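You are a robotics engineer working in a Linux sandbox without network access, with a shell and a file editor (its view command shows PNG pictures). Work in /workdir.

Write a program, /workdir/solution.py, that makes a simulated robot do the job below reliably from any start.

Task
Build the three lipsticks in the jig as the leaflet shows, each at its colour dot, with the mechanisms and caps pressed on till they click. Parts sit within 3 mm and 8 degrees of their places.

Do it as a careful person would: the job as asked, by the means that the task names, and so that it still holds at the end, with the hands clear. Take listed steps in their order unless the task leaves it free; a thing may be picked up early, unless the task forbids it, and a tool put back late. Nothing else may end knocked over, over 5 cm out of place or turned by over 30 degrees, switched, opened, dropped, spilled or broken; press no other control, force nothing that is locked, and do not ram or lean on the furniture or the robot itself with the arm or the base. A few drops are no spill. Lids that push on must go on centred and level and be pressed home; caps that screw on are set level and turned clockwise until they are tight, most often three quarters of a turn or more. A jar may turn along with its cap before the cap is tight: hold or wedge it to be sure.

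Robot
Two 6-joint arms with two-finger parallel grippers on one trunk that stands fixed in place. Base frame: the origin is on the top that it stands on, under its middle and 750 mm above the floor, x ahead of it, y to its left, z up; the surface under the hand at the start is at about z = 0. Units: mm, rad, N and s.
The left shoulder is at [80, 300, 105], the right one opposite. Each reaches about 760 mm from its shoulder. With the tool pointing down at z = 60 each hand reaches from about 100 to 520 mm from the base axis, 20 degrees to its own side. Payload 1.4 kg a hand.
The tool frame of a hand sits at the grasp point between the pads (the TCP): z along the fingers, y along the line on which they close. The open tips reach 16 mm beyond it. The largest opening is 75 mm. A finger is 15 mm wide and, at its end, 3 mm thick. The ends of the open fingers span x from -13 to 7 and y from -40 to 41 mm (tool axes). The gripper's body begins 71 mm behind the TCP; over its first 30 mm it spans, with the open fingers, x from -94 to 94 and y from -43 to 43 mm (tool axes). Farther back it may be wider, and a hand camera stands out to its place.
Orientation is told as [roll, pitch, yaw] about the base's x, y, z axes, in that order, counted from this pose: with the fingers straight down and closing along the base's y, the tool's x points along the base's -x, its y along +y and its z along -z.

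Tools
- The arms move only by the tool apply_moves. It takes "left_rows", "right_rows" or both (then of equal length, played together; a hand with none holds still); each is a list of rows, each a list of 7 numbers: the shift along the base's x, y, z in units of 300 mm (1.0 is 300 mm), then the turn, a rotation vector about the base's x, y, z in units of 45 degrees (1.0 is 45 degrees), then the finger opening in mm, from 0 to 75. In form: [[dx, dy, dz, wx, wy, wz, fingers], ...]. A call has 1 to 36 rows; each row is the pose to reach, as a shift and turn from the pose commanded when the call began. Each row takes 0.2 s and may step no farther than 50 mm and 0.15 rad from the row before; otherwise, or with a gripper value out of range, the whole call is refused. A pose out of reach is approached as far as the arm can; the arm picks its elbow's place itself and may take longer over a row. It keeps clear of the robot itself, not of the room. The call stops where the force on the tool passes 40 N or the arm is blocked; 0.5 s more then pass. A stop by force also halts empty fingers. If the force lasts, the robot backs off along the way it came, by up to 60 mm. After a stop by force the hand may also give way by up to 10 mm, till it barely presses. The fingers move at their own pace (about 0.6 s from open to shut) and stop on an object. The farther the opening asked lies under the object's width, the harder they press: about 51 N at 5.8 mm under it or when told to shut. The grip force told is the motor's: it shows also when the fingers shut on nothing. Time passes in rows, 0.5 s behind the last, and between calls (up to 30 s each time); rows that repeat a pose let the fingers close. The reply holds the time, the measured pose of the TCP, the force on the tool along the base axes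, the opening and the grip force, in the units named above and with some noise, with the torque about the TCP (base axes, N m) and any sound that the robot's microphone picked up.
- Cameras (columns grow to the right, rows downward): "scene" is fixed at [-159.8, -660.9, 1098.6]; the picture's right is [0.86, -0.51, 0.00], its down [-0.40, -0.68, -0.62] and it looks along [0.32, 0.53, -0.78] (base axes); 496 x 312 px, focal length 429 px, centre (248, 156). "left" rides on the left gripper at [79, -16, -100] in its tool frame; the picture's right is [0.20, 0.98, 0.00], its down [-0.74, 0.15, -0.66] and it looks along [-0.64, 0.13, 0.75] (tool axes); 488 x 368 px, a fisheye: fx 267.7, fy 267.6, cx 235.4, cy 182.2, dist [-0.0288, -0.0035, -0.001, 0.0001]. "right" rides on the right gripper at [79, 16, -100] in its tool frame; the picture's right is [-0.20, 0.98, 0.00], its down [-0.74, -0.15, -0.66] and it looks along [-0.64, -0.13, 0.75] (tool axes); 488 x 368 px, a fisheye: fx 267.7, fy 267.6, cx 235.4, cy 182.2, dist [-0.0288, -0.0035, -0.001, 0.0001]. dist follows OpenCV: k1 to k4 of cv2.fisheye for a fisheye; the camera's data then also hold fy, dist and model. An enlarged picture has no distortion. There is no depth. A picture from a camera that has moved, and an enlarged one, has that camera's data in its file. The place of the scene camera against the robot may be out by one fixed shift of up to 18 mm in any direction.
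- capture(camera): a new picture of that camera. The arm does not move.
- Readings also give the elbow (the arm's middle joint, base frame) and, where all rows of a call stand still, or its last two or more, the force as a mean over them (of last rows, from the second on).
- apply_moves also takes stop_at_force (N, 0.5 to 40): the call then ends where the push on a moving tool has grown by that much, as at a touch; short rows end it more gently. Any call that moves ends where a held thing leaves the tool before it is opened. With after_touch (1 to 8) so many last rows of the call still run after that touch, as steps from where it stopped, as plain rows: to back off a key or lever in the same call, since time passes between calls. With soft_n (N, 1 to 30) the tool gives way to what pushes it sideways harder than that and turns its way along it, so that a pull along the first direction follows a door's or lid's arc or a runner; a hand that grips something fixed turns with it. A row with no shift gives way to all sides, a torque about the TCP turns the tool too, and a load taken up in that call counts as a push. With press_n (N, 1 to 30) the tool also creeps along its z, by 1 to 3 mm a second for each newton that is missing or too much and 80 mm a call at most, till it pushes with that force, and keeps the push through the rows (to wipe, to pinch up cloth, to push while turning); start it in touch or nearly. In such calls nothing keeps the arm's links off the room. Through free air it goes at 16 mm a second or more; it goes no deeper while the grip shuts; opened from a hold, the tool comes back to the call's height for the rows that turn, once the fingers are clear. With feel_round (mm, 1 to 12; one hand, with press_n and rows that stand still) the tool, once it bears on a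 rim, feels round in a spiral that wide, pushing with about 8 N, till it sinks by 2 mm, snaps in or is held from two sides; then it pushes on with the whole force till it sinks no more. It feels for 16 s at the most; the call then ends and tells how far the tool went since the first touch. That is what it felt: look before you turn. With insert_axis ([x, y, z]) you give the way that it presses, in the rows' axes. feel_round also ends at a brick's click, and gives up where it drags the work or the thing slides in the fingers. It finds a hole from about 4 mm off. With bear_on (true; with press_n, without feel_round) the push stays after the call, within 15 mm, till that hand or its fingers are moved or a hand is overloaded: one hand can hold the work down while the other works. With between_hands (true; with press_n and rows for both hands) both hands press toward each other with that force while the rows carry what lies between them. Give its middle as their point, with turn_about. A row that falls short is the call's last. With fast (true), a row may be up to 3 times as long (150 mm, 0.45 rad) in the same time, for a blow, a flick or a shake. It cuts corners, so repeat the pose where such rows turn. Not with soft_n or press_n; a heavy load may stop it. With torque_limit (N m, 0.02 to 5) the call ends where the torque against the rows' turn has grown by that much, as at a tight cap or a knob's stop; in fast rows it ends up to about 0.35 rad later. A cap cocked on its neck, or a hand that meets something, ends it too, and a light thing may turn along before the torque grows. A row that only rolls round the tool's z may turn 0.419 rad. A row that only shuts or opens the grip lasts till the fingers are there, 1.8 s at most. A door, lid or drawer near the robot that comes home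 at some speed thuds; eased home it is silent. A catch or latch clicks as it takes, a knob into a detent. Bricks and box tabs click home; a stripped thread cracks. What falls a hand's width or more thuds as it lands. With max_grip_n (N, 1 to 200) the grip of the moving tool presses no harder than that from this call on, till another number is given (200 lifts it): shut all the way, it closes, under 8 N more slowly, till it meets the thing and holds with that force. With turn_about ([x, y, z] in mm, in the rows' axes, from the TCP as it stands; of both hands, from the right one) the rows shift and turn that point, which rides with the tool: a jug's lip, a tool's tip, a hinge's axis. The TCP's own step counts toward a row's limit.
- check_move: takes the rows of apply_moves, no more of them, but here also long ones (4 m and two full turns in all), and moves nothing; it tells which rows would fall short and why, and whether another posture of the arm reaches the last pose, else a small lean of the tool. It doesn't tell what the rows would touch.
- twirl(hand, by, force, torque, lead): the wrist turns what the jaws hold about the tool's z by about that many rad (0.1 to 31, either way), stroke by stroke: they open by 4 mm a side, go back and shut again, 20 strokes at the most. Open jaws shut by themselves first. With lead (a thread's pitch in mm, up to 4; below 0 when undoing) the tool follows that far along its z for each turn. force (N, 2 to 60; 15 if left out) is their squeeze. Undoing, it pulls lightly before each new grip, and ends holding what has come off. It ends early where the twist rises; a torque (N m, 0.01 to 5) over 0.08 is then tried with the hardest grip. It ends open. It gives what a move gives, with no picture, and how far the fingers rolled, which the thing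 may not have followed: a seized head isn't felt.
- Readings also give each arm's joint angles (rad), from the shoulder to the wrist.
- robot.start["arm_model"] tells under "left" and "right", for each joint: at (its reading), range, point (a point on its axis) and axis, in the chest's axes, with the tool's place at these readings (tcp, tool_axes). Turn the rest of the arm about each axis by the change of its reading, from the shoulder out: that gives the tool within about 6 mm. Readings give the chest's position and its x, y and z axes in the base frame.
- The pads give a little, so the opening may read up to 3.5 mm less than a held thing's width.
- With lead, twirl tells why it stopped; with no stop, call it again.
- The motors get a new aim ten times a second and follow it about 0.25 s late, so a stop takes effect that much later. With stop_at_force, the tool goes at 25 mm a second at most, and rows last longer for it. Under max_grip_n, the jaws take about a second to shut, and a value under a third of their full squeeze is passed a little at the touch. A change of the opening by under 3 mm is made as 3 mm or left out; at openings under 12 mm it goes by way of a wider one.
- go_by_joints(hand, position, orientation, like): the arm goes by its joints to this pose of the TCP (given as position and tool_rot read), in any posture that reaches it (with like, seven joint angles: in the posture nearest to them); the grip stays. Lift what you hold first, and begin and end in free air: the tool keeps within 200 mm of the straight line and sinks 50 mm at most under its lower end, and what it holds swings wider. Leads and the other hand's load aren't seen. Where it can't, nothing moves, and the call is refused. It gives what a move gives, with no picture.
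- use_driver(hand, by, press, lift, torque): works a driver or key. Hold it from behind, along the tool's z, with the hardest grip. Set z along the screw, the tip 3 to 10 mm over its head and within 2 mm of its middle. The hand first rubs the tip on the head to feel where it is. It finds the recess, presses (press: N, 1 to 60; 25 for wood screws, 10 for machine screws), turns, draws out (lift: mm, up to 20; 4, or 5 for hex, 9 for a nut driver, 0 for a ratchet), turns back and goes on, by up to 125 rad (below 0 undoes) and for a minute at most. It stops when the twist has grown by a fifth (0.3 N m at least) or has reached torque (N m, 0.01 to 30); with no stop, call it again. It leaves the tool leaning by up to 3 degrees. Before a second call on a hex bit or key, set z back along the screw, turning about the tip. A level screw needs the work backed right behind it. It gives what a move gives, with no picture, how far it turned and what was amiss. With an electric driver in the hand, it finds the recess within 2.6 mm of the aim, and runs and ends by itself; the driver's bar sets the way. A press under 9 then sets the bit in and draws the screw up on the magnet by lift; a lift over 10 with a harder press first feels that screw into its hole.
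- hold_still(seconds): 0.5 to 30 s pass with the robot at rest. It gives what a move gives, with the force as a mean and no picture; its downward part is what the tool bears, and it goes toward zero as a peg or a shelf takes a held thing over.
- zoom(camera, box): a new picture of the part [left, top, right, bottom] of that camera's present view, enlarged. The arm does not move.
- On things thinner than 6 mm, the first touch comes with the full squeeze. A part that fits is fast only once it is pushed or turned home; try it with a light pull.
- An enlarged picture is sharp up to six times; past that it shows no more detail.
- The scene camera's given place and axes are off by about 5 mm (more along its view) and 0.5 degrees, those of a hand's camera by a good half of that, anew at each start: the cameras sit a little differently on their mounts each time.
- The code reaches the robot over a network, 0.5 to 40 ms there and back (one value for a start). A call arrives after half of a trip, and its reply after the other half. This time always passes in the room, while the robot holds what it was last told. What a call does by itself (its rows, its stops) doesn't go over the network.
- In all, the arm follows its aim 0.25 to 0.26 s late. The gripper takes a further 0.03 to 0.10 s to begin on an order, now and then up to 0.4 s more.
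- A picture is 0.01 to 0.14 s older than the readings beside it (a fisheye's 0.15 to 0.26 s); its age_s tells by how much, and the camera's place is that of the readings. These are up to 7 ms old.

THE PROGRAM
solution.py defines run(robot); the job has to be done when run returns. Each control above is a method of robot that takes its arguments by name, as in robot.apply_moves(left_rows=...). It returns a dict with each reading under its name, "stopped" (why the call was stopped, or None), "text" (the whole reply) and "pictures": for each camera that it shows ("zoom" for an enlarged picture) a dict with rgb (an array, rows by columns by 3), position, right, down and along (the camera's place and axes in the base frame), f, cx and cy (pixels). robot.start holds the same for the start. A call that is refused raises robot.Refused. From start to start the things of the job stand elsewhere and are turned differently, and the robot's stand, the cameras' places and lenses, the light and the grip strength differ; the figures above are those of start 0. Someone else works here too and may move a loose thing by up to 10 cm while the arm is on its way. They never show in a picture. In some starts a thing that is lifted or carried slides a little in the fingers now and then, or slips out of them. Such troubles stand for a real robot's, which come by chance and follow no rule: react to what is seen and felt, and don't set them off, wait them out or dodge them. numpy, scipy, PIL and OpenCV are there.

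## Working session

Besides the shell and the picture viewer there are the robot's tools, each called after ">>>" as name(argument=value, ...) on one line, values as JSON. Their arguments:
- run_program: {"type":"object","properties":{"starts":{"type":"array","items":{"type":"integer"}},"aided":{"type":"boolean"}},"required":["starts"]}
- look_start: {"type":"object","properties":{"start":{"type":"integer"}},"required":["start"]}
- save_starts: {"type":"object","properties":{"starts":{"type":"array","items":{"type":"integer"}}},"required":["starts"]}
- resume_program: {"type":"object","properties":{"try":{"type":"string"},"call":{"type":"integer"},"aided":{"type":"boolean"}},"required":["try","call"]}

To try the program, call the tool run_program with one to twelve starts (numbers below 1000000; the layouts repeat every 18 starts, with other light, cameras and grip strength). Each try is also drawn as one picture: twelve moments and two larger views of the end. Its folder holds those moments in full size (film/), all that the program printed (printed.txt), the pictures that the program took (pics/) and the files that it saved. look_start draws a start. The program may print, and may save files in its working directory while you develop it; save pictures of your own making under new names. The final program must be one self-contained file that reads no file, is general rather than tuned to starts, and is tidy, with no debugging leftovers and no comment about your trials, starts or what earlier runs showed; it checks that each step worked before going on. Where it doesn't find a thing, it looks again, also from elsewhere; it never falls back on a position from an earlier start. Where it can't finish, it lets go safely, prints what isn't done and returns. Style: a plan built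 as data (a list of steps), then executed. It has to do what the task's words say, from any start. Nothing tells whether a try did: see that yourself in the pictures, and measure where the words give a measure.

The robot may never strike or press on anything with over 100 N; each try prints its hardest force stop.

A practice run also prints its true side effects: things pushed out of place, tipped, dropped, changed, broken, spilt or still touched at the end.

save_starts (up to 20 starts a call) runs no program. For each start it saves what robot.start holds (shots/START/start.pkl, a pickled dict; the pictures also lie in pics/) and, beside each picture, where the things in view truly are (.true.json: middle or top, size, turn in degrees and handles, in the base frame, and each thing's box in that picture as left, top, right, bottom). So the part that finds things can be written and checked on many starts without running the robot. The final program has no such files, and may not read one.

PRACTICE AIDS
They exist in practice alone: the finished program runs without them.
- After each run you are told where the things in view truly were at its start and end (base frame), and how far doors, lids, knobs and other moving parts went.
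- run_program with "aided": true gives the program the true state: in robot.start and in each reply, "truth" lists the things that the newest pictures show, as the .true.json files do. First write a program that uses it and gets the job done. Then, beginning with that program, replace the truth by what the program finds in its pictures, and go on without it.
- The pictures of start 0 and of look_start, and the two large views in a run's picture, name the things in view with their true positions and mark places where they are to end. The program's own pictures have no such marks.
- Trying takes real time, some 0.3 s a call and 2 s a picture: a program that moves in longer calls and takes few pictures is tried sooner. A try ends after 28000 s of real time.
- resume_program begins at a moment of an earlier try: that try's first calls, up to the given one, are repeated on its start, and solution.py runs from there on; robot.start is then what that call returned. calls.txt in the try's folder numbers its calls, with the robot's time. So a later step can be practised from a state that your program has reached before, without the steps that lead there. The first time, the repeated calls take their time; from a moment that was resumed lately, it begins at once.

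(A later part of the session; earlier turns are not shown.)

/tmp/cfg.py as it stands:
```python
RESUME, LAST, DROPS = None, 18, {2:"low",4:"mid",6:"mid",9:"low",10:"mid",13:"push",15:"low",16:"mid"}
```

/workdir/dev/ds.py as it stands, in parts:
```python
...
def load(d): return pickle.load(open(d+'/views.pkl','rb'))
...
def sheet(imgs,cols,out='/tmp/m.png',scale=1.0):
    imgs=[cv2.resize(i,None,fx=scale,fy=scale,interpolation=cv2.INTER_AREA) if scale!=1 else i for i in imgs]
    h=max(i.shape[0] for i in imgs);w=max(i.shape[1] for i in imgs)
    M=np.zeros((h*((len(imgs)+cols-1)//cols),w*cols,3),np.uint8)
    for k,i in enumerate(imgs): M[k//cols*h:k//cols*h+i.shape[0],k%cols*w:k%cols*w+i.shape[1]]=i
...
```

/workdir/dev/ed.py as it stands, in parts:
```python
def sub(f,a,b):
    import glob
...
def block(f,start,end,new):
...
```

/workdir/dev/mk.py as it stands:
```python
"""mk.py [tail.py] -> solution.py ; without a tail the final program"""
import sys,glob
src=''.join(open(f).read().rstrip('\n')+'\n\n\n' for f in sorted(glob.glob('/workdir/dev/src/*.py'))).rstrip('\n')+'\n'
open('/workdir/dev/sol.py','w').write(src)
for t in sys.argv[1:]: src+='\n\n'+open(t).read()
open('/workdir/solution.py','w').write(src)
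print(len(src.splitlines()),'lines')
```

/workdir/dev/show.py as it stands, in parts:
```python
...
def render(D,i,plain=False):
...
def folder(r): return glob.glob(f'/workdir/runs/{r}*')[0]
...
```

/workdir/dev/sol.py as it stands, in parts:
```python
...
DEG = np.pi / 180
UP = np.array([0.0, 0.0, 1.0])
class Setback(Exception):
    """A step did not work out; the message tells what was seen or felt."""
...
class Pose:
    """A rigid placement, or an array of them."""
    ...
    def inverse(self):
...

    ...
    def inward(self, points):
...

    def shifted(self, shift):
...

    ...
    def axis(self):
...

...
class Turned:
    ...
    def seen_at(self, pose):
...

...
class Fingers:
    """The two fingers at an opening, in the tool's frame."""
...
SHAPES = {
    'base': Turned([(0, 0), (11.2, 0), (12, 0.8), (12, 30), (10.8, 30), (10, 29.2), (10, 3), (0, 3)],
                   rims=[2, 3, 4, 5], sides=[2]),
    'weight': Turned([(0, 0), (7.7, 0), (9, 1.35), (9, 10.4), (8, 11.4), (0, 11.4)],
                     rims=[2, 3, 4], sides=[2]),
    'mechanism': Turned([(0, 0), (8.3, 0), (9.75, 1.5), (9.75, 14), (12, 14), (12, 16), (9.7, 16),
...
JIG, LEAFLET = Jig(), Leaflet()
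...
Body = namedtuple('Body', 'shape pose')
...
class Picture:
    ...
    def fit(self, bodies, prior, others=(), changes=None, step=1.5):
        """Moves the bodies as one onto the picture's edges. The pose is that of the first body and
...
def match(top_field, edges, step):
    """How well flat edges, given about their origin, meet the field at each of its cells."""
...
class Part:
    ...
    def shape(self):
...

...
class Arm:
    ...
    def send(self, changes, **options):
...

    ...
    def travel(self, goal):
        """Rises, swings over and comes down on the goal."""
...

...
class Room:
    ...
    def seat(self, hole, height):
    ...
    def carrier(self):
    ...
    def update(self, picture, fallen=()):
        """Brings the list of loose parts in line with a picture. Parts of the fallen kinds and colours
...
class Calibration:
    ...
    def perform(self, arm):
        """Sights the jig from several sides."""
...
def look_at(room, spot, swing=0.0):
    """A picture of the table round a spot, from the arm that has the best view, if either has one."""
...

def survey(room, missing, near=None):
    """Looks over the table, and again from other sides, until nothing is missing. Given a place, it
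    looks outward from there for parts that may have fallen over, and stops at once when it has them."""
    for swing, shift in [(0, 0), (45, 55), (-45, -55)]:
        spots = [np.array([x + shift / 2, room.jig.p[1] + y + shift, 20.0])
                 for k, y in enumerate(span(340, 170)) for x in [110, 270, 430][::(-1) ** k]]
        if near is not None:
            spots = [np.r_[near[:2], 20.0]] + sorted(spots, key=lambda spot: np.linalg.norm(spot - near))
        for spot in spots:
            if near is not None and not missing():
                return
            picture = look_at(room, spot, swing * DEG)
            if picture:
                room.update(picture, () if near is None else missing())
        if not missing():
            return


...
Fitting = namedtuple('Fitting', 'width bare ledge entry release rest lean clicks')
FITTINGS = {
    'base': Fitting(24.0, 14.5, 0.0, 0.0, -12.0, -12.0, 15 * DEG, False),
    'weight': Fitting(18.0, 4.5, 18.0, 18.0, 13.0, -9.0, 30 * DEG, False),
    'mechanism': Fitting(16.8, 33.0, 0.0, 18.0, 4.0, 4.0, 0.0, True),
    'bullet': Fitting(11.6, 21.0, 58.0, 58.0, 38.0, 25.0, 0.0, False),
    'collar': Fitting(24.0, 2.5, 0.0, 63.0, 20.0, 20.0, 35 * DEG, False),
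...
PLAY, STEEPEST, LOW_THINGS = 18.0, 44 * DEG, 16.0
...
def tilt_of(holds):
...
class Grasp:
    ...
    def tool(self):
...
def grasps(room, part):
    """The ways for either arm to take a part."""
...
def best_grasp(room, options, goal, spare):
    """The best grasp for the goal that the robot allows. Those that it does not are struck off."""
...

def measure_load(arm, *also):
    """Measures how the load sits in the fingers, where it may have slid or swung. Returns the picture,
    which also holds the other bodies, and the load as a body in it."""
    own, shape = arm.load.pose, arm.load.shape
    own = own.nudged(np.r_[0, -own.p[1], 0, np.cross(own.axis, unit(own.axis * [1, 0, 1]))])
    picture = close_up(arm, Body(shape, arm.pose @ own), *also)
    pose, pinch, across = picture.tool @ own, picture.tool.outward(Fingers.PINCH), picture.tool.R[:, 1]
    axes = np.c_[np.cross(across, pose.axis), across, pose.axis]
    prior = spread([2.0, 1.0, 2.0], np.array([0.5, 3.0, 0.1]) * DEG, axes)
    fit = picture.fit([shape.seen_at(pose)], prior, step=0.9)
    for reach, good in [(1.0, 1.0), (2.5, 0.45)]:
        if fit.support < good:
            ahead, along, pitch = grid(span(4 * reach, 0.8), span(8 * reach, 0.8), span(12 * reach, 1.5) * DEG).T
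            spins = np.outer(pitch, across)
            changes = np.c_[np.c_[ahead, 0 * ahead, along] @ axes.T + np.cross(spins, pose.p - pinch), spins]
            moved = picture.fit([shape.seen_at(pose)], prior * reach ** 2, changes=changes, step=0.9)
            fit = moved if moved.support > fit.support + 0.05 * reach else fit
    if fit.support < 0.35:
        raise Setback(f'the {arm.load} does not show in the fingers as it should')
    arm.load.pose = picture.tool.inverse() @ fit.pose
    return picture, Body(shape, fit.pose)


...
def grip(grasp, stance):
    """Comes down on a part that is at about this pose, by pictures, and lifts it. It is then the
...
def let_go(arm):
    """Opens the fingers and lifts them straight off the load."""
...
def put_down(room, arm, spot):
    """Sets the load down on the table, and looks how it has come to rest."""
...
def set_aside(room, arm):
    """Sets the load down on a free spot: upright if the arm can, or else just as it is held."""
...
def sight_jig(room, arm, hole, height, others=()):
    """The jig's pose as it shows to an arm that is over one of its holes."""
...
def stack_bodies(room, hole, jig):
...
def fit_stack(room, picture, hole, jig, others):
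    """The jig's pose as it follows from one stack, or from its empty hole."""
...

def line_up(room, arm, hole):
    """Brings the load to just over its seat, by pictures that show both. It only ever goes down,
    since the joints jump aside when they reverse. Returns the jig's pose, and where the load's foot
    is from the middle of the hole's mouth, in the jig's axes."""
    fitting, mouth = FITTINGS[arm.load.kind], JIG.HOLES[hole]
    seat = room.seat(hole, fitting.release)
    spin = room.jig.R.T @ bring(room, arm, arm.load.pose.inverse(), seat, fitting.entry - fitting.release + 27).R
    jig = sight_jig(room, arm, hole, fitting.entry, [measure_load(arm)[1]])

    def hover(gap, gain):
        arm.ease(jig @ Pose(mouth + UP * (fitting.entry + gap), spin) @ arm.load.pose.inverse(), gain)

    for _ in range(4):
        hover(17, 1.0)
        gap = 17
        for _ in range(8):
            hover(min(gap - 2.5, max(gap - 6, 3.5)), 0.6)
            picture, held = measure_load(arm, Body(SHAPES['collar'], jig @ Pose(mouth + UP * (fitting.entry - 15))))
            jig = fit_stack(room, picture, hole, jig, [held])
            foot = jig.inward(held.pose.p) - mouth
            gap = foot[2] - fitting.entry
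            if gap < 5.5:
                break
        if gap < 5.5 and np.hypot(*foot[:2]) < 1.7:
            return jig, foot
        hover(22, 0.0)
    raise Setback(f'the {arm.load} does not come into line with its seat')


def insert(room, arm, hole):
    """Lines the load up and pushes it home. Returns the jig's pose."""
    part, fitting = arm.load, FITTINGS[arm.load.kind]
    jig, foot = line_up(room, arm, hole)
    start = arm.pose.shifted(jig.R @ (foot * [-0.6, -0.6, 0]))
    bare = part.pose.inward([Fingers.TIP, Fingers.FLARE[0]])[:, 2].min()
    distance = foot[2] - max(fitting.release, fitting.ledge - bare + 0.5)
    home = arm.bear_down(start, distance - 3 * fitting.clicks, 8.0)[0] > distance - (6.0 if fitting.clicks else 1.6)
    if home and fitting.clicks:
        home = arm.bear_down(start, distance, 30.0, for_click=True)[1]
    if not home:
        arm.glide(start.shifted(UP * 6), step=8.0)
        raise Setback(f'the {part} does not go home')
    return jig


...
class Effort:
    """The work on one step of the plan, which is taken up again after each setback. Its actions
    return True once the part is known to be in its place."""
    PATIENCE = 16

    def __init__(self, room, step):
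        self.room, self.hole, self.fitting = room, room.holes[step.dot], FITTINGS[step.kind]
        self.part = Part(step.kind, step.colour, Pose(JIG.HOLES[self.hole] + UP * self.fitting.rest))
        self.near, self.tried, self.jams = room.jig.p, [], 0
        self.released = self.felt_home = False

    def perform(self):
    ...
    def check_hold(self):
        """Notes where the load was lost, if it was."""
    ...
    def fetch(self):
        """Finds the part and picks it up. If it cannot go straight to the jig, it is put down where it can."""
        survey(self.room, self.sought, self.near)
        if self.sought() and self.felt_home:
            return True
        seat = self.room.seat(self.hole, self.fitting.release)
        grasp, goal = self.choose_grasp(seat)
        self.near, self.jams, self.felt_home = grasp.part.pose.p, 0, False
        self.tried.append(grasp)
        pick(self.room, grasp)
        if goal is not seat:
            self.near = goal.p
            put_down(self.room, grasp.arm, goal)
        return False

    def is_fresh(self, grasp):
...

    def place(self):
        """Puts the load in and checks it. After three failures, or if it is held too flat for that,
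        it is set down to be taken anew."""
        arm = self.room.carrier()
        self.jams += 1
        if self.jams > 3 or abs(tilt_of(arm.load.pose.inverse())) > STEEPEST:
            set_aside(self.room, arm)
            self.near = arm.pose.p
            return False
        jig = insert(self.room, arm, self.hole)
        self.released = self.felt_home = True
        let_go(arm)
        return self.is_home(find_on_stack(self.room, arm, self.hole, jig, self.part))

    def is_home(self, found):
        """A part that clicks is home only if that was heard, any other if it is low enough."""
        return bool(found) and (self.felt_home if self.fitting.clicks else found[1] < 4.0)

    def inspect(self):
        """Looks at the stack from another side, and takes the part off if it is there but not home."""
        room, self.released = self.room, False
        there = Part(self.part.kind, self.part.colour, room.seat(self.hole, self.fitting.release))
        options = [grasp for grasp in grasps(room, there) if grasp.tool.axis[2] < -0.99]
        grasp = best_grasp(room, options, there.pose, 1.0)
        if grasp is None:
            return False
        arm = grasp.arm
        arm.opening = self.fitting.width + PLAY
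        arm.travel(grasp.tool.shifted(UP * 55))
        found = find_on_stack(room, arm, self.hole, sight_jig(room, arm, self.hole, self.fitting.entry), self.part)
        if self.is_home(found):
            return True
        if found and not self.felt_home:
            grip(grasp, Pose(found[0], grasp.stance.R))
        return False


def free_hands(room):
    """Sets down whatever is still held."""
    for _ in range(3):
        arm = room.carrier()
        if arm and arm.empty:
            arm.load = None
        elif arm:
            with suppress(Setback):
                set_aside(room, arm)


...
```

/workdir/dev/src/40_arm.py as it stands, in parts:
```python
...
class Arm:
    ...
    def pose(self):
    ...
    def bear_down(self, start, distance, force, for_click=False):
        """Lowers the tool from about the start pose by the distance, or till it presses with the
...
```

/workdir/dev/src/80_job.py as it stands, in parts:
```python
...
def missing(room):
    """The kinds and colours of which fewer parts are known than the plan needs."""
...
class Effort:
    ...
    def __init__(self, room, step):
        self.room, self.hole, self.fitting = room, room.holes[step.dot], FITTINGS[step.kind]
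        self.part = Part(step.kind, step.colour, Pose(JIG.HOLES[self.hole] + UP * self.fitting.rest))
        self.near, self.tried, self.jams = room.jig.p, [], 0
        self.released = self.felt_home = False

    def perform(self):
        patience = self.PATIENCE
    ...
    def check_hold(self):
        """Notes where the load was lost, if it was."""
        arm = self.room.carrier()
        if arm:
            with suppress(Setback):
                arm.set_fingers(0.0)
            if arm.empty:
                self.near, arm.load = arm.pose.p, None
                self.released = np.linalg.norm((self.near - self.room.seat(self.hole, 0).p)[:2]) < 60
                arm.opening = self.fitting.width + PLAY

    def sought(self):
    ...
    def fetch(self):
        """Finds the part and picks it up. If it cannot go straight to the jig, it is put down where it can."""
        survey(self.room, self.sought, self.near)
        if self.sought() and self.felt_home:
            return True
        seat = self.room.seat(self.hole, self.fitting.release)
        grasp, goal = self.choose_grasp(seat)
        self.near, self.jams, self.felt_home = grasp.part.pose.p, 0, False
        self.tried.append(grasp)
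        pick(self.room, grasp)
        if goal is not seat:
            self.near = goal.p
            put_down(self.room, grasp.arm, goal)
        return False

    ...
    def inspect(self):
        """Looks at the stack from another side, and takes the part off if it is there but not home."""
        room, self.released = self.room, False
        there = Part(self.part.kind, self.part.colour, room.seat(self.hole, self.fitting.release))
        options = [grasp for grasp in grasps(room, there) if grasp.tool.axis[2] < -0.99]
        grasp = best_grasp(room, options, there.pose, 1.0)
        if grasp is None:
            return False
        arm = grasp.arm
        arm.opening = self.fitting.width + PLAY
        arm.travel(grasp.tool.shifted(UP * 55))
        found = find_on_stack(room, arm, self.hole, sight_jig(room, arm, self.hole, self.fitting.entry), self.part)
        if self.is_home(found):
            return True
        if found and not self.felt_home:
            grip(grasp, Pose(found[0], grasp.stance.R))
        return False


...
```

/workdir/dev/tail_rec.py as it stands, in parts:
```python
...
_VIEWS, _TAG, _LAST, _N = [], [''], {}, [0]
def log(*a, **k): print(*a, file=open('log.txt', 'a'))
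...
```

```bash
cd /workdir/dev; export OMP_NUM_THREADS=1 OPENBLAS_NUM_THREADS=1; cat > /tmp/w.py <<'E'
import sys; sys.path.insert(0,'/workdir/dev')
from show import *
ims=[]
for r,ids in [('030_start9',[94]),('029_start6',[82]),('029_start3',[84]),('036_start111',[100]),('036_start110',[76,77])]:
    D=load(folder(r))
    for i in ids: ims.append(render(D,i,True))
sheet(ims,3,scale=0.8)
E
python /tmp/w.py; grep -n "v9[0-9] " ../runs/030_start9/log.txt | cut -c1-150 | head -20
```

```text
177:    v90 line_up Jig sup 0.64 n 893 px/mm 2.2 moved [-0.55  0.38 -0.05] [0.3  0.09 0.14] sd [0.08 0.06 0.14]
180:    v91 measure_load weight sup 0.87 n 74 px/mm 9.4 moved [-0.31 -0.32  0.43] [-0.41 -0.12  0.  ] sd [0.09 0.11 0.13]
181:    v91 measure_load weight sup 0.87 n 74 px/mm 9.4 moved [-0.31 -0.32  0.43] [-0.41 -0.12  0.  ] sd [0.09 0.11 0.13]
182:    v91 fit_stack base sup 0.70 n 153 px/mm 7.8 moved [-0.35  0.59 -0.36] [-0.04 -0.01 -0.  ] sd [0.07 0.09 0.12]
184:    v92 measure_load weight sup 0.88 n 77 px/mm 9.7 moved [-0.08  0.06 -0.01] [-0.12 -0.27  0.  ] sd [0.09 0.1  0.12]
185:    v92 measure_load weight sup 0.88 n 77 px/mm 9.7 moved [-0.08  0.06 -0.01] [-0.12 -0.27  0.  ] sd [0.09 0.1  0.12]
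186:    v92 fit_stack base sup 0.70 n 140 px/mm 8.4 moved [ 0.3  -0.62 -0.54] [-0.01  0.01 -0.  ] sd [0.07 0.09 0.13]
188:    v93 measure_load weight sup 0.87 n 75 px/mm 10.1 moved [-0.05  0.11 -0.11] [-0.09 -0.17 -0.  ] sd [0.09 0.1  0.12]
189:    v93 measure_load weight sup 0.87 n 75 px/mm 10.1 moved [-0.05  0.11 -0.11] [-0.09 -0.17 -0.  ] sd [0.09 0.1  0.12]
190:    v93 fit_stack base sup 0.69 n 125 px/mm 8.8 moved [0.33 0.4  0.34] [-0.01 -0.01 -0.  ] sd [0.07 0.09 0.15]
195:    v94 fit_stack base sup 0.76 n 201 px/mm 9.2 moved [ 0.4  -0.65  0.2 ] [-0.05 -0.02  0.  ] sd [0.07 0.09 0.13]
196:    v94 check_top weight sup 0.33 n 43 px/mm 9.4 moved [ 0.09 -0.05  3.5 ] [-0.02  0.1   0.  ] sd [0.25 0.31 0.58]
202:    v96 pick weight sup 0.90 n 130 px/mm 12.3 moved [-0.   -0.28  0.26] [-0.49 -0.22  0.  ] sd [0.09 0.05 0.12]
205:    v97 pick weight sup 0.87 n 130 px/mm 12.9 moved [-0.2   0.91  0.19] [-0.26 -0.12  0.  ] sd [0.09 0.06 0.11]
208:    v98 measure_load weight sup 0.90 n 78 px/mm 12.9 moved [ 0.6  -0.06  0.04] [ 0.1  -0.69  0.  ] sd [0.1  0.07 0.12]
209:    v98 measure_load weight sup 0.90 n 79 px/mm 12.9 moved [ 0.6  -0.07  0.04] [ 0.07 -0.69  0.  ] sd [0.1  0.07 0.12]
211:    v99 measure_load weight sup 0.91 n 73 px/mm 12.9 moved [-0.12  0.08 -0.01] [ 0.15  0.18 -0.  ] sd [0.09 0.07 0.13]
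212:    v99 measure_load weight sup 0.91 n 73 px/mm 12.9 moved [-0.12  0.08 -0.01] [ 0.15  0.18 -0.  ] sd [0.09 0.07 0.13]
```

View /tmp/m.png

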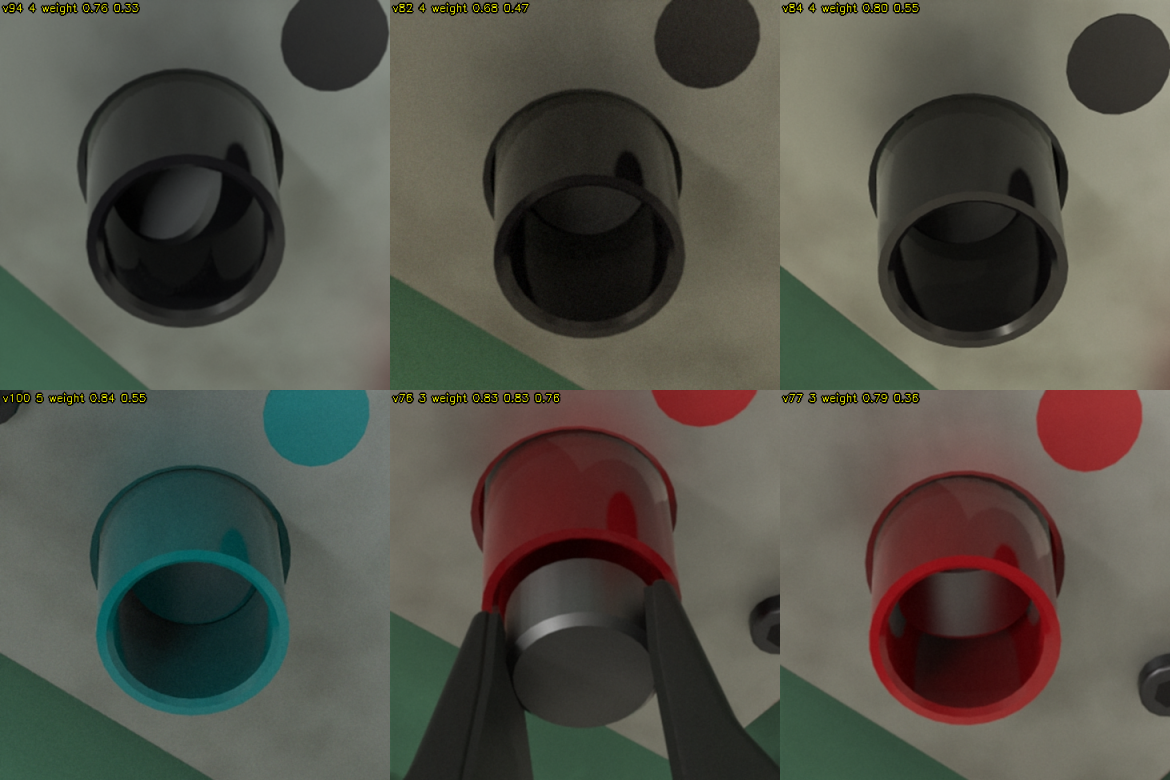

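```bash
cd /workdir/dev; export OMP_NUM_THREADS=1 OPENBLAS_NUM_THREADS=1; cat > wstat.py <<'E'
import sys,re,pickle,glob,numpy as np
np.set_printoptions(suppress=True,precision=1,linewidth=200)
rows=[]
for d in sorted(sum((glob.glob(f'/workdir/runs/{r}_*') for r in sys.argv[1:]),[])):
    try: V=pickle.load(open(d+'/views.pkl','rb'))['views']
    except Exception: continue
    L=open(d+'/log.txt').read().splitlines()
    for n,l in enumerate(L):
        m=re.match(r'\s+v(\d+) (check_top|find_on_stack) weight sup ([\d.]+)',l)
        if not m: continue
        i=int(m[1]); v=V[i-1]
        w=[f for f in v['fits'] if f['who']=='measure_load']; b=[f for f in v['fits'] if f['who']=='fit_stack']
        if not w or not b: continue
        _,wp,wR=w[-1]['after'][0]; _,bp,bR=b[-1]['after'][0]
        k=n-1; moves=[]
        while not re.match(rf'\s+v{i-1} ',L[k]):
            mm=re.search(r'ask \[(.*?)\] got \[(.*?)\] F \[(.*?)\] w ([\d.]+)',L[k])
            if mm: moves.insert(0,(np.array(mm[1].split(),float),np.array(mm[2].split(),float),np.array(mm[3].split(),float),float(mm[4])))
            k-=1
        held=[x for x in moves if x[3]<20]; op=[x for x in moves if x[3]>20][0]
        tot=sum(x[1] for x in held)
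        tp,tR=v['tool']; foot=wp-bp-[0,0,30]
        end=foot+tot; first=foot+held[0][1]
        yaw=np.arctan2(-tR[0,1],tR[1,1]); c,s=np.cos(yaw),np.sin(yaw); to=np.array([[c,s,0],[-s,c,0],[0,0,1]])
        tilt=np.degrees(to@(wR[:,2]-bR[:,2]))[:2]
        tip=min((wR.T@(tp+tR@np.array(q)-wp))[2] for q in ([4.2,1.5,17],[-6.4,0,16]))
        rows.append((np.hypot(*end[:2]),f'{d[-12:]} v{i} sup {m[3]} end {to@end} first {to@first} tilt {tilt} bare {tip:.1f} n {len(held)} w {held[0][3]}>{held[-1][3]} open {to@op[1]}'))
for r in sorted(rows,reverse=True): print('%.1f'%r[0],r[1])
E
python wstat.py 029 030 032 035 036 > /tmp/ws.txt; head -22 /tmp/ws.txt; echo; grep "sup 0.3" /tmp/ws.txt; wc -l /tmp/ws.txt
```

```text
1.9 /030_start10 v68 sup 0.65 end [ 1.9  0.3 -2.5] first [ 1.8  0.2 -1.6] tilt [ 0.1 -0.4] bare 2.7 n 2 w 16.1>16.1 open [-1.  -0.6 -2.9]
1.7 s/029_start4 v86 sup 0.86 end [-1.7  0.1 -4.2] first [-1.7  0.1 -4.2] tilt [-0.1 -0.2] bare 4.4 n 1 w 16.0>16.0 open [ 0.4  0.  -0.1]
1.6 /030_start14 v78 sup 0.86 end [ 1.3  1.  -2.5] first [ 1.3  1.  -2.5] tilt [-0.3 -0. ] bare 3.3 n 1 w 16.2>16.2 open [ 0.2 -0.1 -0.9]
1.5 s/030_start9 v94 sup 0.33 end [ 1.4 -0.4 -2.3] first [ 1.8 -0.6 -1.8] tilt [ 0.2 -0. ] bare 3.1 n 2 w 16.1>16.1 open [ 0.2  0.2 -1.4]
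1.4 036_start111 v100 sup 0.55 end [ 1.4 -0.3 -3. ] first [ 1.4 -0.3 -3. ] tilt [0. 0.] bare 3.2 n 1 w 16.1>16.1 open [-0.1  0.2 -0.3]
1.4 s/030_start8 v69 sup 0.77 end [-0.4 -1.3 -3. ] first [-0.4 -1.3 -3. ] tilt [ 0.3 -0.1] bare 3.9 n 1 w 16.2>16.2 open [0.1 0.6 0.1]
1.3 s/029_start1 v86 sup 0.70 end [-0.8 -1.1 -2.4] first [-0.8 -1.1 -2.4] tilt [-0.4 -0.2] bare 3.1 n 1 w 16.4>16.4 open [0.3 0.1 0. ]
1.3 036_start110 v77 sup 0.36 end [ 0.6  1.2 -4.2] first [ 0.6  1.6 -1.6] tilt [ 0.2 -0.2] bare 4.5 n 4 w 16.6>16.3 open [ 0.4  0.  -0. ]
1.3 036_start114 v76 sup 0.70 end [ 0.3  1.2 -5.2] first [ 0.3  1.2 -5.2] tilt [ 0.  -0.1] bare 4.6 n 1 w 16.0>16.0 open [ 0.  -0.2  0.4]
1.2 s/029_start6 v91 sup 0.66 end [-1.2  0.1 -2.2] first [-1.2  0.1 -2.2] tilt [ 0.2 -0.3] bare 2.7 n 1 w 16.2>16.2 open [ 0.  -0.1 -0.1]
1.2 s/029_start6 v70 sup 0.56 end [ 0.8 -0.9 -3. ] first [ 0.8 -0.9 -3. ] tilt [ 0.6 -0.1] bare 3.6 n 1 w 16.2>16.2 open [ 0.2  0.1 -0.9]
1.2 036_start110 v239 sup 0.20 end [-0.6  1.1  0.2] first [-0.6  1.2  0.4] tilt [ 0.  -0.4] bare 2.6 n 5 w 16.1>16.1 open [ 0.6  0.  -0.5]
1.2 /032_start13 v79 sup 0.68 end [ 0.  -1.2 -1.1] first [ 0.  -1.2 -1.1] tilt [0.2 0. ] bare 1.7 n 1 w 16.6>16.6 open [ 0.1  0.2 -0. ]
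1.2 /030_start16 v66 sup 0.63 end [-0.  -1.2 -4. ] first [-0.  -1.2 -4. ] tilt [-0.2  0.2] bare 5.0 n 1 w 16.2>16.2 open [ 0.2  0.8 -0.9]
1.2 /030_start13 v69 sup 0.85 end [ 0.9 -0.8 -2.1] first [ 0.9 -0.8 -2.1] tilt [ 0.1 -0. ] bare 2.7 n 1 w 16.2>16.2 open [ 0.2 -0.1 -0.6]
1.2 035_start111 v91 sup 0.58 end [-0.1  1.2 -2.6] first [-0.1  1.2 -2.6] tilt [0.4 0.1] bare 3.7 n 1 w 16.3>16.3 open [ 0.  -0.4 -0.1]
1.2 s/029_start0 v72 sup 0.74 end [ 1.   0.6 -2.8] first [ 1.   0.6 -2.8] tilt [-0.3 -0.4] bare 3.0 n 1 w 16.4>16.4 open [ 0.5  0.1 -0.3]
1.1 035_start110 v114 sup 0.76 end [ 0.6  1.  -3.5] first [ 0.6  1.  -3.5] tilt [-0.3 -0.2] bare 3.9 n 1 w 16.3>16.3 open [ 0.4 -0.1  0. ]
1.1 036_start114 v128 sup 0.68 end [-1.   0.4 -3.7] first [-0.7  0.5 -2.1] tilt [ 0.2 -0.5] bare 3.5 n 2 w 16.0>16.0 open [-0.3  0.3 -0.2]
1.1 s/029_start5 v69 sup 0.61 end [ 0.6 -0.8 -2.6] first [ 1.4 -0.7 -0.8] tilt [-0.1 -0.4] bare 2.7 n 2 w 16.5>16.5 open [ 0.3  0.5 -0.2]
1.1 s/029_start2 v89 sup 0.87 end [ 1.   0.4 -5.4] first [ 0.6  0.1 -3.6] tilt [-0.2 -0.2] bare 4.9 n 2 w 16.2>16.2 open [ 0.5 -0.   0.1]
1.0 /030_start43 v86 sup 0.64 end [ 0.5 -0.9 -3.1] first [ 0.4 -1.  -1.9] tilt [-0.5 -0.3] bare 3.2 n 2 w 16.4>16.4 open [-0.  -0.2 -1.6]

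1.5 s/030_start9 v94 sup 0.33 end [ 1.4 -0.4 -2.3] first [ 1.8 -0.6 -1.8] tilt [ 0.2 -0. ] bare 3.1 n 2 w 16.1>16.1 open [ 0.2  0.2 -1.4]
1.3 036_start110 v77 sup 0.36 end [ 0.6  1.2 -4.2] first [ 0.6  1.6 -1.6] tilt [ 0.2 -0.2] bare 4.5 n 4 w 16.6>16.3 open [ 0.4  0.  -0. ]
78 /tmp/ws.txt
```

```bash
cd /workdir; awk '/^STEP 7 /,/^STEP 8 /' runs/030_start9/log.txt | grep -v "measure_load\|fit_stack" | cut -c1-150 | tail -62; cat runs/030_start9/printed.txt; awk '{for(i=1;i<=NF;i++) if($i=="bare") print $(i+1)}' /tmp/ws.txt | python -c "
import sys,numpy as np
a=np.array([float(x) for x in sys.stdin]);print(a.mean(),a.std(),np.percentile(a,[0,5,25,50,75,95,100]))"
```

```text
STEP 7 Step(kind='mechanism', colour='', dot='black') at call 390
  #391 r x3 ask [ 0.26 -0.23 21.61] got [-0.09 -1.08 19.72] F [-0.5 -0.8 -0.2] w 34.5   
  PICK mechanism [ 344. -225.    4.] right tilt 15 swing -5 cost 0.3 call 392
  #394 r x3 ask [ -3.49   1.57 -50.08] got [ -4.64  -0.32 -50.03] F [0.9 0.  0. ] w 34.5   
  #396 r x2 ask [ 1.78  2.93 -4.67] got [ 1.03  3.27 -2.3 ] F [-0.9 -0.5 -0.4] w 34.5 {'stop_at_force': 15}  
    v128 pick mechanism sup 0.88 n 277 px/mm 6.5 moved [ 0.01  0.54 -1.  ] [-0.31 -0.24  0.  ] sd [0.06 0.02 0.1 ]
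  #398 r x4 ask [  0.45   0.26 -29.33] got [  0.22   2.1  -30.67] F [-0.6  0.   0.6] w 34.5 {'stop_at_force': 15}  
  #399 r x2 ask [ 0.48 -1.22  1.37] got [ 0.68 -0.22  0.8 ] F [-0.7 -0.5 -1.1] w 34.5 {'stop_at_force': 15}  
  #400 r x2 ask [-0.01 -1.08  0.57] got [-0.2  -0.36 -0.05] F [ 1.   0.3 -1.1] w 34.5 {'stop_at_force': 15}  
  #401 r x2 ask [ 0.13 -0.87  0.58] got [-0.11 -0.93  0.52] F [-0.1  0.9  0.9] w 34.5 {'stop_at_force': 15}  
    v129 pick mechanism sup 0.88 n 275 px/mm 6.4 moved [ 0.34 -1.48  0.32] [-0.3  -0.27  0.  ] sd [0.05 0.03 0.07]
  #403 r x3 ask [0. 0. 0.] got [-0.02 -0.1   0.56] F [ 0.3  0.5 -0.1] w 15.6   
  #404 r x2 ask [ 0.26 -0.01 15.13] got [-1.39 -0.4  14.81] F [ 0.2 -0.1  0. ] w 15.6   
  #409 r x2 ask [  1.15   3.62 -22.03] got [  1.91   3.84 -20.42] F [-0.3  0.8  0.2] w 15.4   
    v132 line_up Jig sup 0.62 n 1069 px/mm 2.3 moved [-0.48  0.76 -0.57] [ 0.39 -0.26  0.17] sd [0.08 0.06 0.14]
  #412 r x2 ask [ -1.28   0.23 -12.22] got [ -0.06  -0.07 -11.63] F [-1.1  0.2  0.6] w 15.4   
  #413 r x2 ask [-0.68  0.22 -6.71] got [ 0.07  1.06 -7.68] F [1.2 2.4 0.7] w 15.4   
  #415 r x2 ask [-1.09 -0.32 -6.18] got [-0.43  0.27 -5.74] F [ 0.2 -0.6 -0.1] w 15.4   
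  #417 r x5 ask [-0.99 -0.33 -9.01] got [-1.31 -0.54 -8.52] F [-0.2  0.2  0.5] w 15.4   
  #418 r x4 ask [-0.08  0.05 -6.77] got [-0.87  0.78 -4.55] F [-0.7 -2.2  2.6] w 15.4   
  #419 r x2 ask [-0.03  0.02 -2.22] got [ 0.71 -0.84 -0.13] F [-2.2 -2.5  1.3] w 15.4   
  #420 r x2 ask [-0.03  0.02 -2.88] got [-0.41  0.41 -0.09] F [-0.5 -0.2  3.9] w 15.4   
  #421 r x3 ask [-0.06  0.03 -4.56] got [-0.4   0.09 -0.82] F [-0.5 -0.7  5.2] w 15.4   
  #422 r x4 ask [-0.08  0.05 -6.8 ] got [-0.38 -0.12 -3.31] F [ 0.1 -0.5  7.9] w 15.4   
  #423 r x6 ask [ 0.15 -0.09 12.31] got [-0.2  -0.78  1.41] F [-0.7 -1.  -0.3] w 15.4   
  #424 r x2 ask [-0.03  0.02 -2.29] got [ 0.1  0.4 -0.6] F [-0.3 -1.   3.4] w 15.4   
  #425 r x2 ask [-0.02  0.01 -2.  ] got [ 0.51 -0.01 -0.07] F [ 0.3 -0.4  3. ] w 15.4   
  #426 r x2 ask [-0.03  0.02 -2.17] got [-0.31  0.51 -0.11] F [ 0.4 -1.   4.1] w 15.4   
  #427 r x3 ask [-0.04  0.02 -3.4 ] got [ 0.31 -0.01 -0.28] F [-0.4 -0.4  5.7] w 15.4   
  #428 r x3 ask [-0.06  0.04 -5.28] got [-0.19 -0.41 -0.66] F [ 0.4 -1.4  9.9] w 15.4   
  #429 r x4 ask [-0.1   0.05 -8.05] got [-0.4  -0.73 -1.28] F [-0.7 -1.6 13. ] w 15.6   heard: snap
  #430 r x7 ask [ 0.22 -0.12 17.67] got [0.1  0.43 1.15] F [-0.3 -0.3  2.8] w 15.6   
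  #431 r x3 ask [0. 0. 0.] got [ 0.42  0.16 -7.29] F [-0.1 -0.5  0.3] w 34.5   
  #432 r x5 ask [ 0.57 -0.32 45.14] got [ 0.13 -0.39 40.78] F [ 0.2 -0.4  0.6] w 34.5   
    v135 check_top mechanism sup 0.82 n 249 px/mm 6.2 moved [0.16 0.22 1.12] [-0.34  0.15 -0.  ] sd [0.05 0.06 0.11]
STEP 8 Step(kind='mechanism', colour='', dot='teal') at call 433
SETBACK mechanism  red the mechanism does not go home
SETBACK mechanism  red the mechanism does not go home
SETBACK bullet purple teal the purple bullet does not come into line with its seat
3.4743589743589745 0.805181281934966 [1.3   1.87  3.1   3.5   4.1   4.715 5.   ]
```

```bash
cd /workdir; cp -r dev/src dev/src_ctx6b; cat dev/ed.py dev/res.py
cd dev; python - <<'E'
from ed import *
sub('70', "'weight': Fitting(18.0, 4.5, 18.0, 18.0, 13.0, -9.0,", "'weight': Fitting(18.0, 6.5, 18.0, 18.0, 12.0, -9.0,")
sub('70', '''def measure_load(arm, *also):
    """Measures how the load sits in the fingers, where it may have slid or swung. Returns the picture,
    which also holds the other bodies, and the load as a body in it."""''',
'''def measure_load(arm, *also, others=()):
    """Measures how the load sits in the fingers, where it may have slid or swung. Returns the picture,
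    which also holds the further bodies, and the load as a body in it. The others may hide part of it."""''')
sub('70', "fit = picture.fit([shape.seen_at(pose)], prior, step=0.9)", "fit = picture.fit([shape.seen_at(pose)], prior, others, step=0.9)")
sub('70', "prior * reach ** 2, changes=changes, step=0.9)", "prior * reach ** 2, others, changes, step=0.9)")
sub('70', '''def line_up(room, arm, hole):
    """Brings the load to just over its seat, by pictures that show both. It only ever goes down,
    since the joints jump aside when they reverse. Returns the jig's pose, and where the load's foot
    is from the middle of the hole's mouth, in the jig's axes."""
''', '''def sight_foot(room, arm, hole, jig):
    """From one picture of the load and its seat: the jig's pose, and where the load's foot is from
    the middle of the hole's mouth, in the jig's axes."""
    below = Pose(JIG.HOLES[hole] + UP * (FITTINGS[arm.load.kind].entry - 15))
    picture, held = measure_load(arm, Body(SHAPES['collar'], jig @ below), others=stack_bodies(room, hole, jig))
    jig = fit_stack(room, picture, hole, jig, [held])
    return jig, jig.inward(held.pose.p) - JIG.HOLES[hole]


def line_up(room, arm, hole):
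    """Brings the load to just over its seat, and returns the last sight of its foot. It only ever
    goes down, since the joints jump aside when they reverse."""
''')
sub('70', '''            picture, held = measure_load(arm, Body(SHAPES['collar'], jig @ Pose(mouth + UP * (fitting.entry - 15))))
            jig = fit_stack(room, picture, hole, jig, [held])
            foot = jig.inward(held.pose.p) - mouth
''', '''            jig, foot = sight_foot(room, arm, hole, jig)
''')
sub('70', '''    """Lines the load up and pushes it home. Returns the jig's pose."""''',
'''    """Lines the load up and pushes it home. Returns the jig's pose. A part that can only be dropped
    in from the mouth must be seen to be past the edge, over which it would tumble."""''')
sub('70', '''        home = arm.bear_down(start, distance, 30.0, for_click=True)[1]
''', '''        home = arm.bear_down(start, distance, 30.0, for_click=True)[1]
    if home and fitting.entry - fitting.release < 10:
        home = sight_foot(room, arm, hole, jig)[1][2] < fitting.entry - 3.2
''')
block('60', 'def survey(', None, '''def survey(room, missing, near=None, fallen=False):
    """Looks over the table, and again from other sides, until nothing is missing. Given a place, it
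    looks outward from there and stops as soon as it has the parts, which may have fallen over."""
    for swing, shift in [(0, 0), (45, 55), (-45, -55)]:
        spots = [np.array([x + shift / 2, room.jig.p[1] + y + shift, 20.0])
                 for k, y in enumerate(span(340, 170)) for x in [110, 270, 430][::(-1) ** k]]
        if near is not None:
            spots = [np.r_[near[:2], 20.0]] + sorted(spots, key=lambda spot: np.linalg.norm(spot - near))
        for spot in spots:
            if near is not None and not missing():
                return
            picture = look_at(room, spot, swing * DEG)
            if picture:
                room.update(picture, missing() if fallen else ())
        if not missing():
            return
''') if False else None
sub('60', "def survey(room, missing, near=None):", "def survey(room, missing, near=None, fallen=False):")
sub('60', "looks outward from there for parts that may have fallen over, and stops at once when it has them.", "looks outward from there and stops as soon as it has the parts, which may be sought as fallen over.")
sub('60', "room.update(picture, () if near is None else missing())", "room.update(picture, missing() if fallen else ())")
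sub('80', "self.released = self.felt_home = False\n\n    def perform", "self.released = self.felt_home = self.dropped = False\n\n    def perform")
sub('80', "self.near, arm.load = arm.pose.p, None", "self.near, self.dropped, arm.load = arm.pose.p, True, None")
sub('80', '''        survey(self.room, self.sought, self.near)
        if self.sought() and self.felt_home:
            return True
''', '''        for fallen in [True] if self.dropped else [False, True]:
            survey(self.room, self.sought, self.near, fallen)
''')
sub('80', "self.near, self.jams, self.felt_home = grasp.part.pose.p, 0, False", "self.near, self.jams = grasp.part.pose.p, 0")
sub('80', '''        """Looks at the stack from another side, and takes the part off if it is there but not home."""''',
'''        """Looks at the stack from another side, and takes the part off if it is there but not home. One that
        was felt to go in and is out of the fingers' reach is left for the next part to push down."""''')
sub('80', '''        if grasp is None:
            return False
        arm = grasp.arm''', '''        if grasp is None:
            return self.felt_home
        arm = grasp.arm''')
sub('80', '''        if found and not self.felt_home:
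            grip(grasp, Pose(found[0], grasp.stance.R))
        return False
''', '''        if found and self.fitting.rest + found[1] + self.fitting.bare > self.fitting.ledge:
            self.felt_home = False
            grip(grasp, Pose(found[0], grasp.stance.R))
        return self.felt_home
''')
E
grep -n "def perform" -A16 src/80_job.py
```

```text
def sub(f,a,b):
    import glob
    f=glob.glob(f'/workdir/dev/src/{f}*.py')[0] if '/' not in f else f
    s=open(f).read(); assert s.count(a)==1,(f,a,s.count(a)); open(f,'w').write(s.replace(a,b))
def block(f,start,end,new):
    import glob
    f=glob.glob(f'/workdir/dev/src/{f}*.py')[0]
    s=open(f).read(); assert s.count(start)==1,(start,s.count(start)); a=s.index(start); b=s.index(end,a+1) if end else len(s); open(f,'w').write(s[:a]+new+s[b:])
"""res.py last run:step ... -> builds solution.py that resumes at any of these checkpoints"""
import sys,re,os
L=[]
for a in sys.argv[2:]:
    n,k=a.split(':');c=int(re.search(rf'STEP {k} .* at call (\d+)',open(f'/workdir/runs/{n}/log.txt').read())[1]);L.append((n,int(k),c))
open('/tmp/cfg.py','w').write(f'RESUME, LAST = {L or None}, {sys.argv[1]}\n');print(L)
os.system('cd /workdir; python dev/mk.py dev/tail_rec.py /tmp/cfg.py dev/tail_go.py')
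35:    def perform(self):
36-        patience = self.PATIENCE
37-        while patience > 0:
38-            action = self.place if self.room.carrier() else self.inspect if self.released else self.fetch
39-            try:
40-                if action():
41-                    self.room.stacks[self.hole].append(self.part)
42-                    return
43-                patience, trouble = patience - 0.5, Setback(f'the {self.part} is still not in its place')
44-            except Setback as setback:
45-                patience, trouble = patience - setback.weight, setback
46-                self.check_hold()
47-        raise trouble
48-
49-    def check_hold(self):
50-        """Notes where the load was lost, if it was."""
51-        arm = self.room.carrier()
```

```bash
cd /workdir/dev; python - <<'E'
from ed import *
block('80', '    def perform(self):', '    def check_hold', '''    def perform(self):
        patience = self.PATIENCE
        while patience > 0:
            action = self.place if self.room.carrier() else self.inspect if self.released else self.fetch
            try:
                action()
                patience, trouble = patience - 0.5, Setback(f'the {self.part} is still not in its place')
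            except Setback as setback:
                patience, trouble = patience - setback.weight, setback
                self.check_hold()
            if self.home and not self.released:
                return self.room.stacks[self.hole].append(self.part)
        raise trouble

''')
sub('80', '''    """The work on one step of the plan, which is taken up again after each setback. Its actions
    return True once the part is known to be in its place."""''', '''    """The work on one step of the plan, which is taken up again after each setback. A part that has
    left the fingers at its seat counts as released until it has been looked at there."""''')
sub('80', "self.released = self.felt_home = self.dropped = False", "self.released = self.home = self.dropped = False")
sub('80', '''            put_down(self.room, grasp.arm, goal)
        return False
''', '''            put_down(self.room, grasp.arm, goal)
''')
block('80', '    def place(self):', 'def free_hands', '''    def place(self):
        """Puts the load in and looks at it. After three failures, or if it is held too flat for that,
        it is set down to be taken anew."""
        arm = self.room.carrier()
        self.jams += 1
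        if self.jams > 3 or abs(tilt_of(arm.load.pose.inverse())) > STEEPEST:
            set_aside(self.room, arm)
            self.near = arm.pose.p
            return
        jig = insert(self.room, arm, self.hole)
        self.released = self.home = True
        let_go(arm)
        self.released = not self.shows_home(find_on_stack(self.room, arm, self.hole, jig, self.part))

    def shows_home(self, found):
        """A part that clicks is home only if that was heard, any other if it is low enough."""
        return bool(found) and (self.home if self.fitting.clicks else found[1] < 4.0)

    def inspect(self):
        """Looks at the stack anew, and takes the part off if it is there but not home. One that was
        felt to go in and is beyond the fingers' reach is left for the next part to push down."""
        room, fitting, self.released = self.room, self.fitting, False
        there = Part(self.part.kind, self.part.colour, room.seat(self.hole, fitting.release))
        options = [grasp for grasp in grasps(room, there) if grasp.tool.axis[2] < -0.99]
        grasp = best_grasp(room, options, there.pose, 1.0)
        if grasp is None:
            return
        arm = grasp.arm
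        arm.opening = fitting.width + PLAY
        arm.travel(grasp.tool.shifted(UP * 55))
        found = find_on_stack(room, arm, self.hole, sight_jig(room, arm, self.hole, fitting.entry), self.part)
        if self.shows_home(found):
            self.home = True
        elif found and fitting.rest + found[1] + fitting.bare > fitting.ledge:
            self.released, self.home = True, False
            grip(grasp, Pose(found[0], grasp.stance.R))
            self.released = False


''')
sub('70', '''    home = arm.bear_down(start, distance - 3 * fitting.clicks, 8.0)[0] > distance - (6.0 if fitting.clicks else 1.6)
    if home and fitting.clicks:
        home = arm.bear_down(start, distance, 30.0, for_click=True)[1]
    if home and fitting.entry - fitting.release < 10:
        home = sight_foot(room, arm, hole, jig)[1][2] < fitting.entry - 3.2
''', '''    gone, clicked = arm.bear_down(start, distance - 3 * fitting.clicks, 8.0)
    if fitting.clicks:
        home = clicked or (gone > distance - 6.0 and arm.bear_down(start, distance, 30.0, for_click=True)[1])
    elif fitting.entry - fitting.release < 10:
        home = sight_foot(room, arm, hole, jig)[1][2] < fitting.entry - 3.2
    else:
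        home = gone > distance - 1.6
''')
E
cat > tail_stress.py <<'E'
# development only: sideways preload on weights before letting go
_sf = sight_foot
def sight_foot(room, arm, hole, jig):
    out = _sf(room, arm, hole, jig)
    if arm.load.kind == 'weight': log('   FOOT', out[1] - [0, 0, 18], 'bare', arm.load.pose.inward([Fingers.TIP, Fingers.FLARE[0]])[:, 2].min(), 'pinch', arm.load.pose.inward(Fingers.PINCH))
    return out
_ins = insert
def insert(room, arm, hole):
    jig = _ins(room, arm, hole)
    if arm.load.kind == 'weight' and PRELOAD:
        a = np.random.default_rng(int(abs(arm.pose.p[0]) * 1000)).integers(4) * np.pi / 2
        d = arm.pose.R @ [np.cos(a), np.sin(a), 0] * [1, 1, 0] * PRELOAD
        arm.send([np.r_[d, 0, 0, 0]] * 2)
        foot = sight_foot(room, arm, hole, jig)[1]
        print('preload', round(a / DEG), 'foot', foot - [0, 0, 18], 'pinch', arm.load.pose.inward(Fingers.PINCH)[2].round(1), end=' ')
    return jig
_fos = find_on_stack
def find_on_stack(room, arm, hole, jig, part):
    out = _fos(room, arm, hole, jig, part)
    if part.kind == 'weight': print('sup %.2f v%d' % (_VIEWS[-1]['fits'][-1]['support'], len(_VIEWS) - 1))
    return out
E
cd ..; echo "RESUME, LAST, PRELOAD = None, 6, 2.5" > /tmp/cfg.py; python dev/mk.py dev/tail_rec.py /tmp/cfg.py dev/tail_stress.py dev/tail_go.py; python -m pyflakes dev/sol.py 2>/dev/null | head; python -c "import sys; sys.path.insert(0,'dev'); import sol"
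```

```text
1865 lines
```

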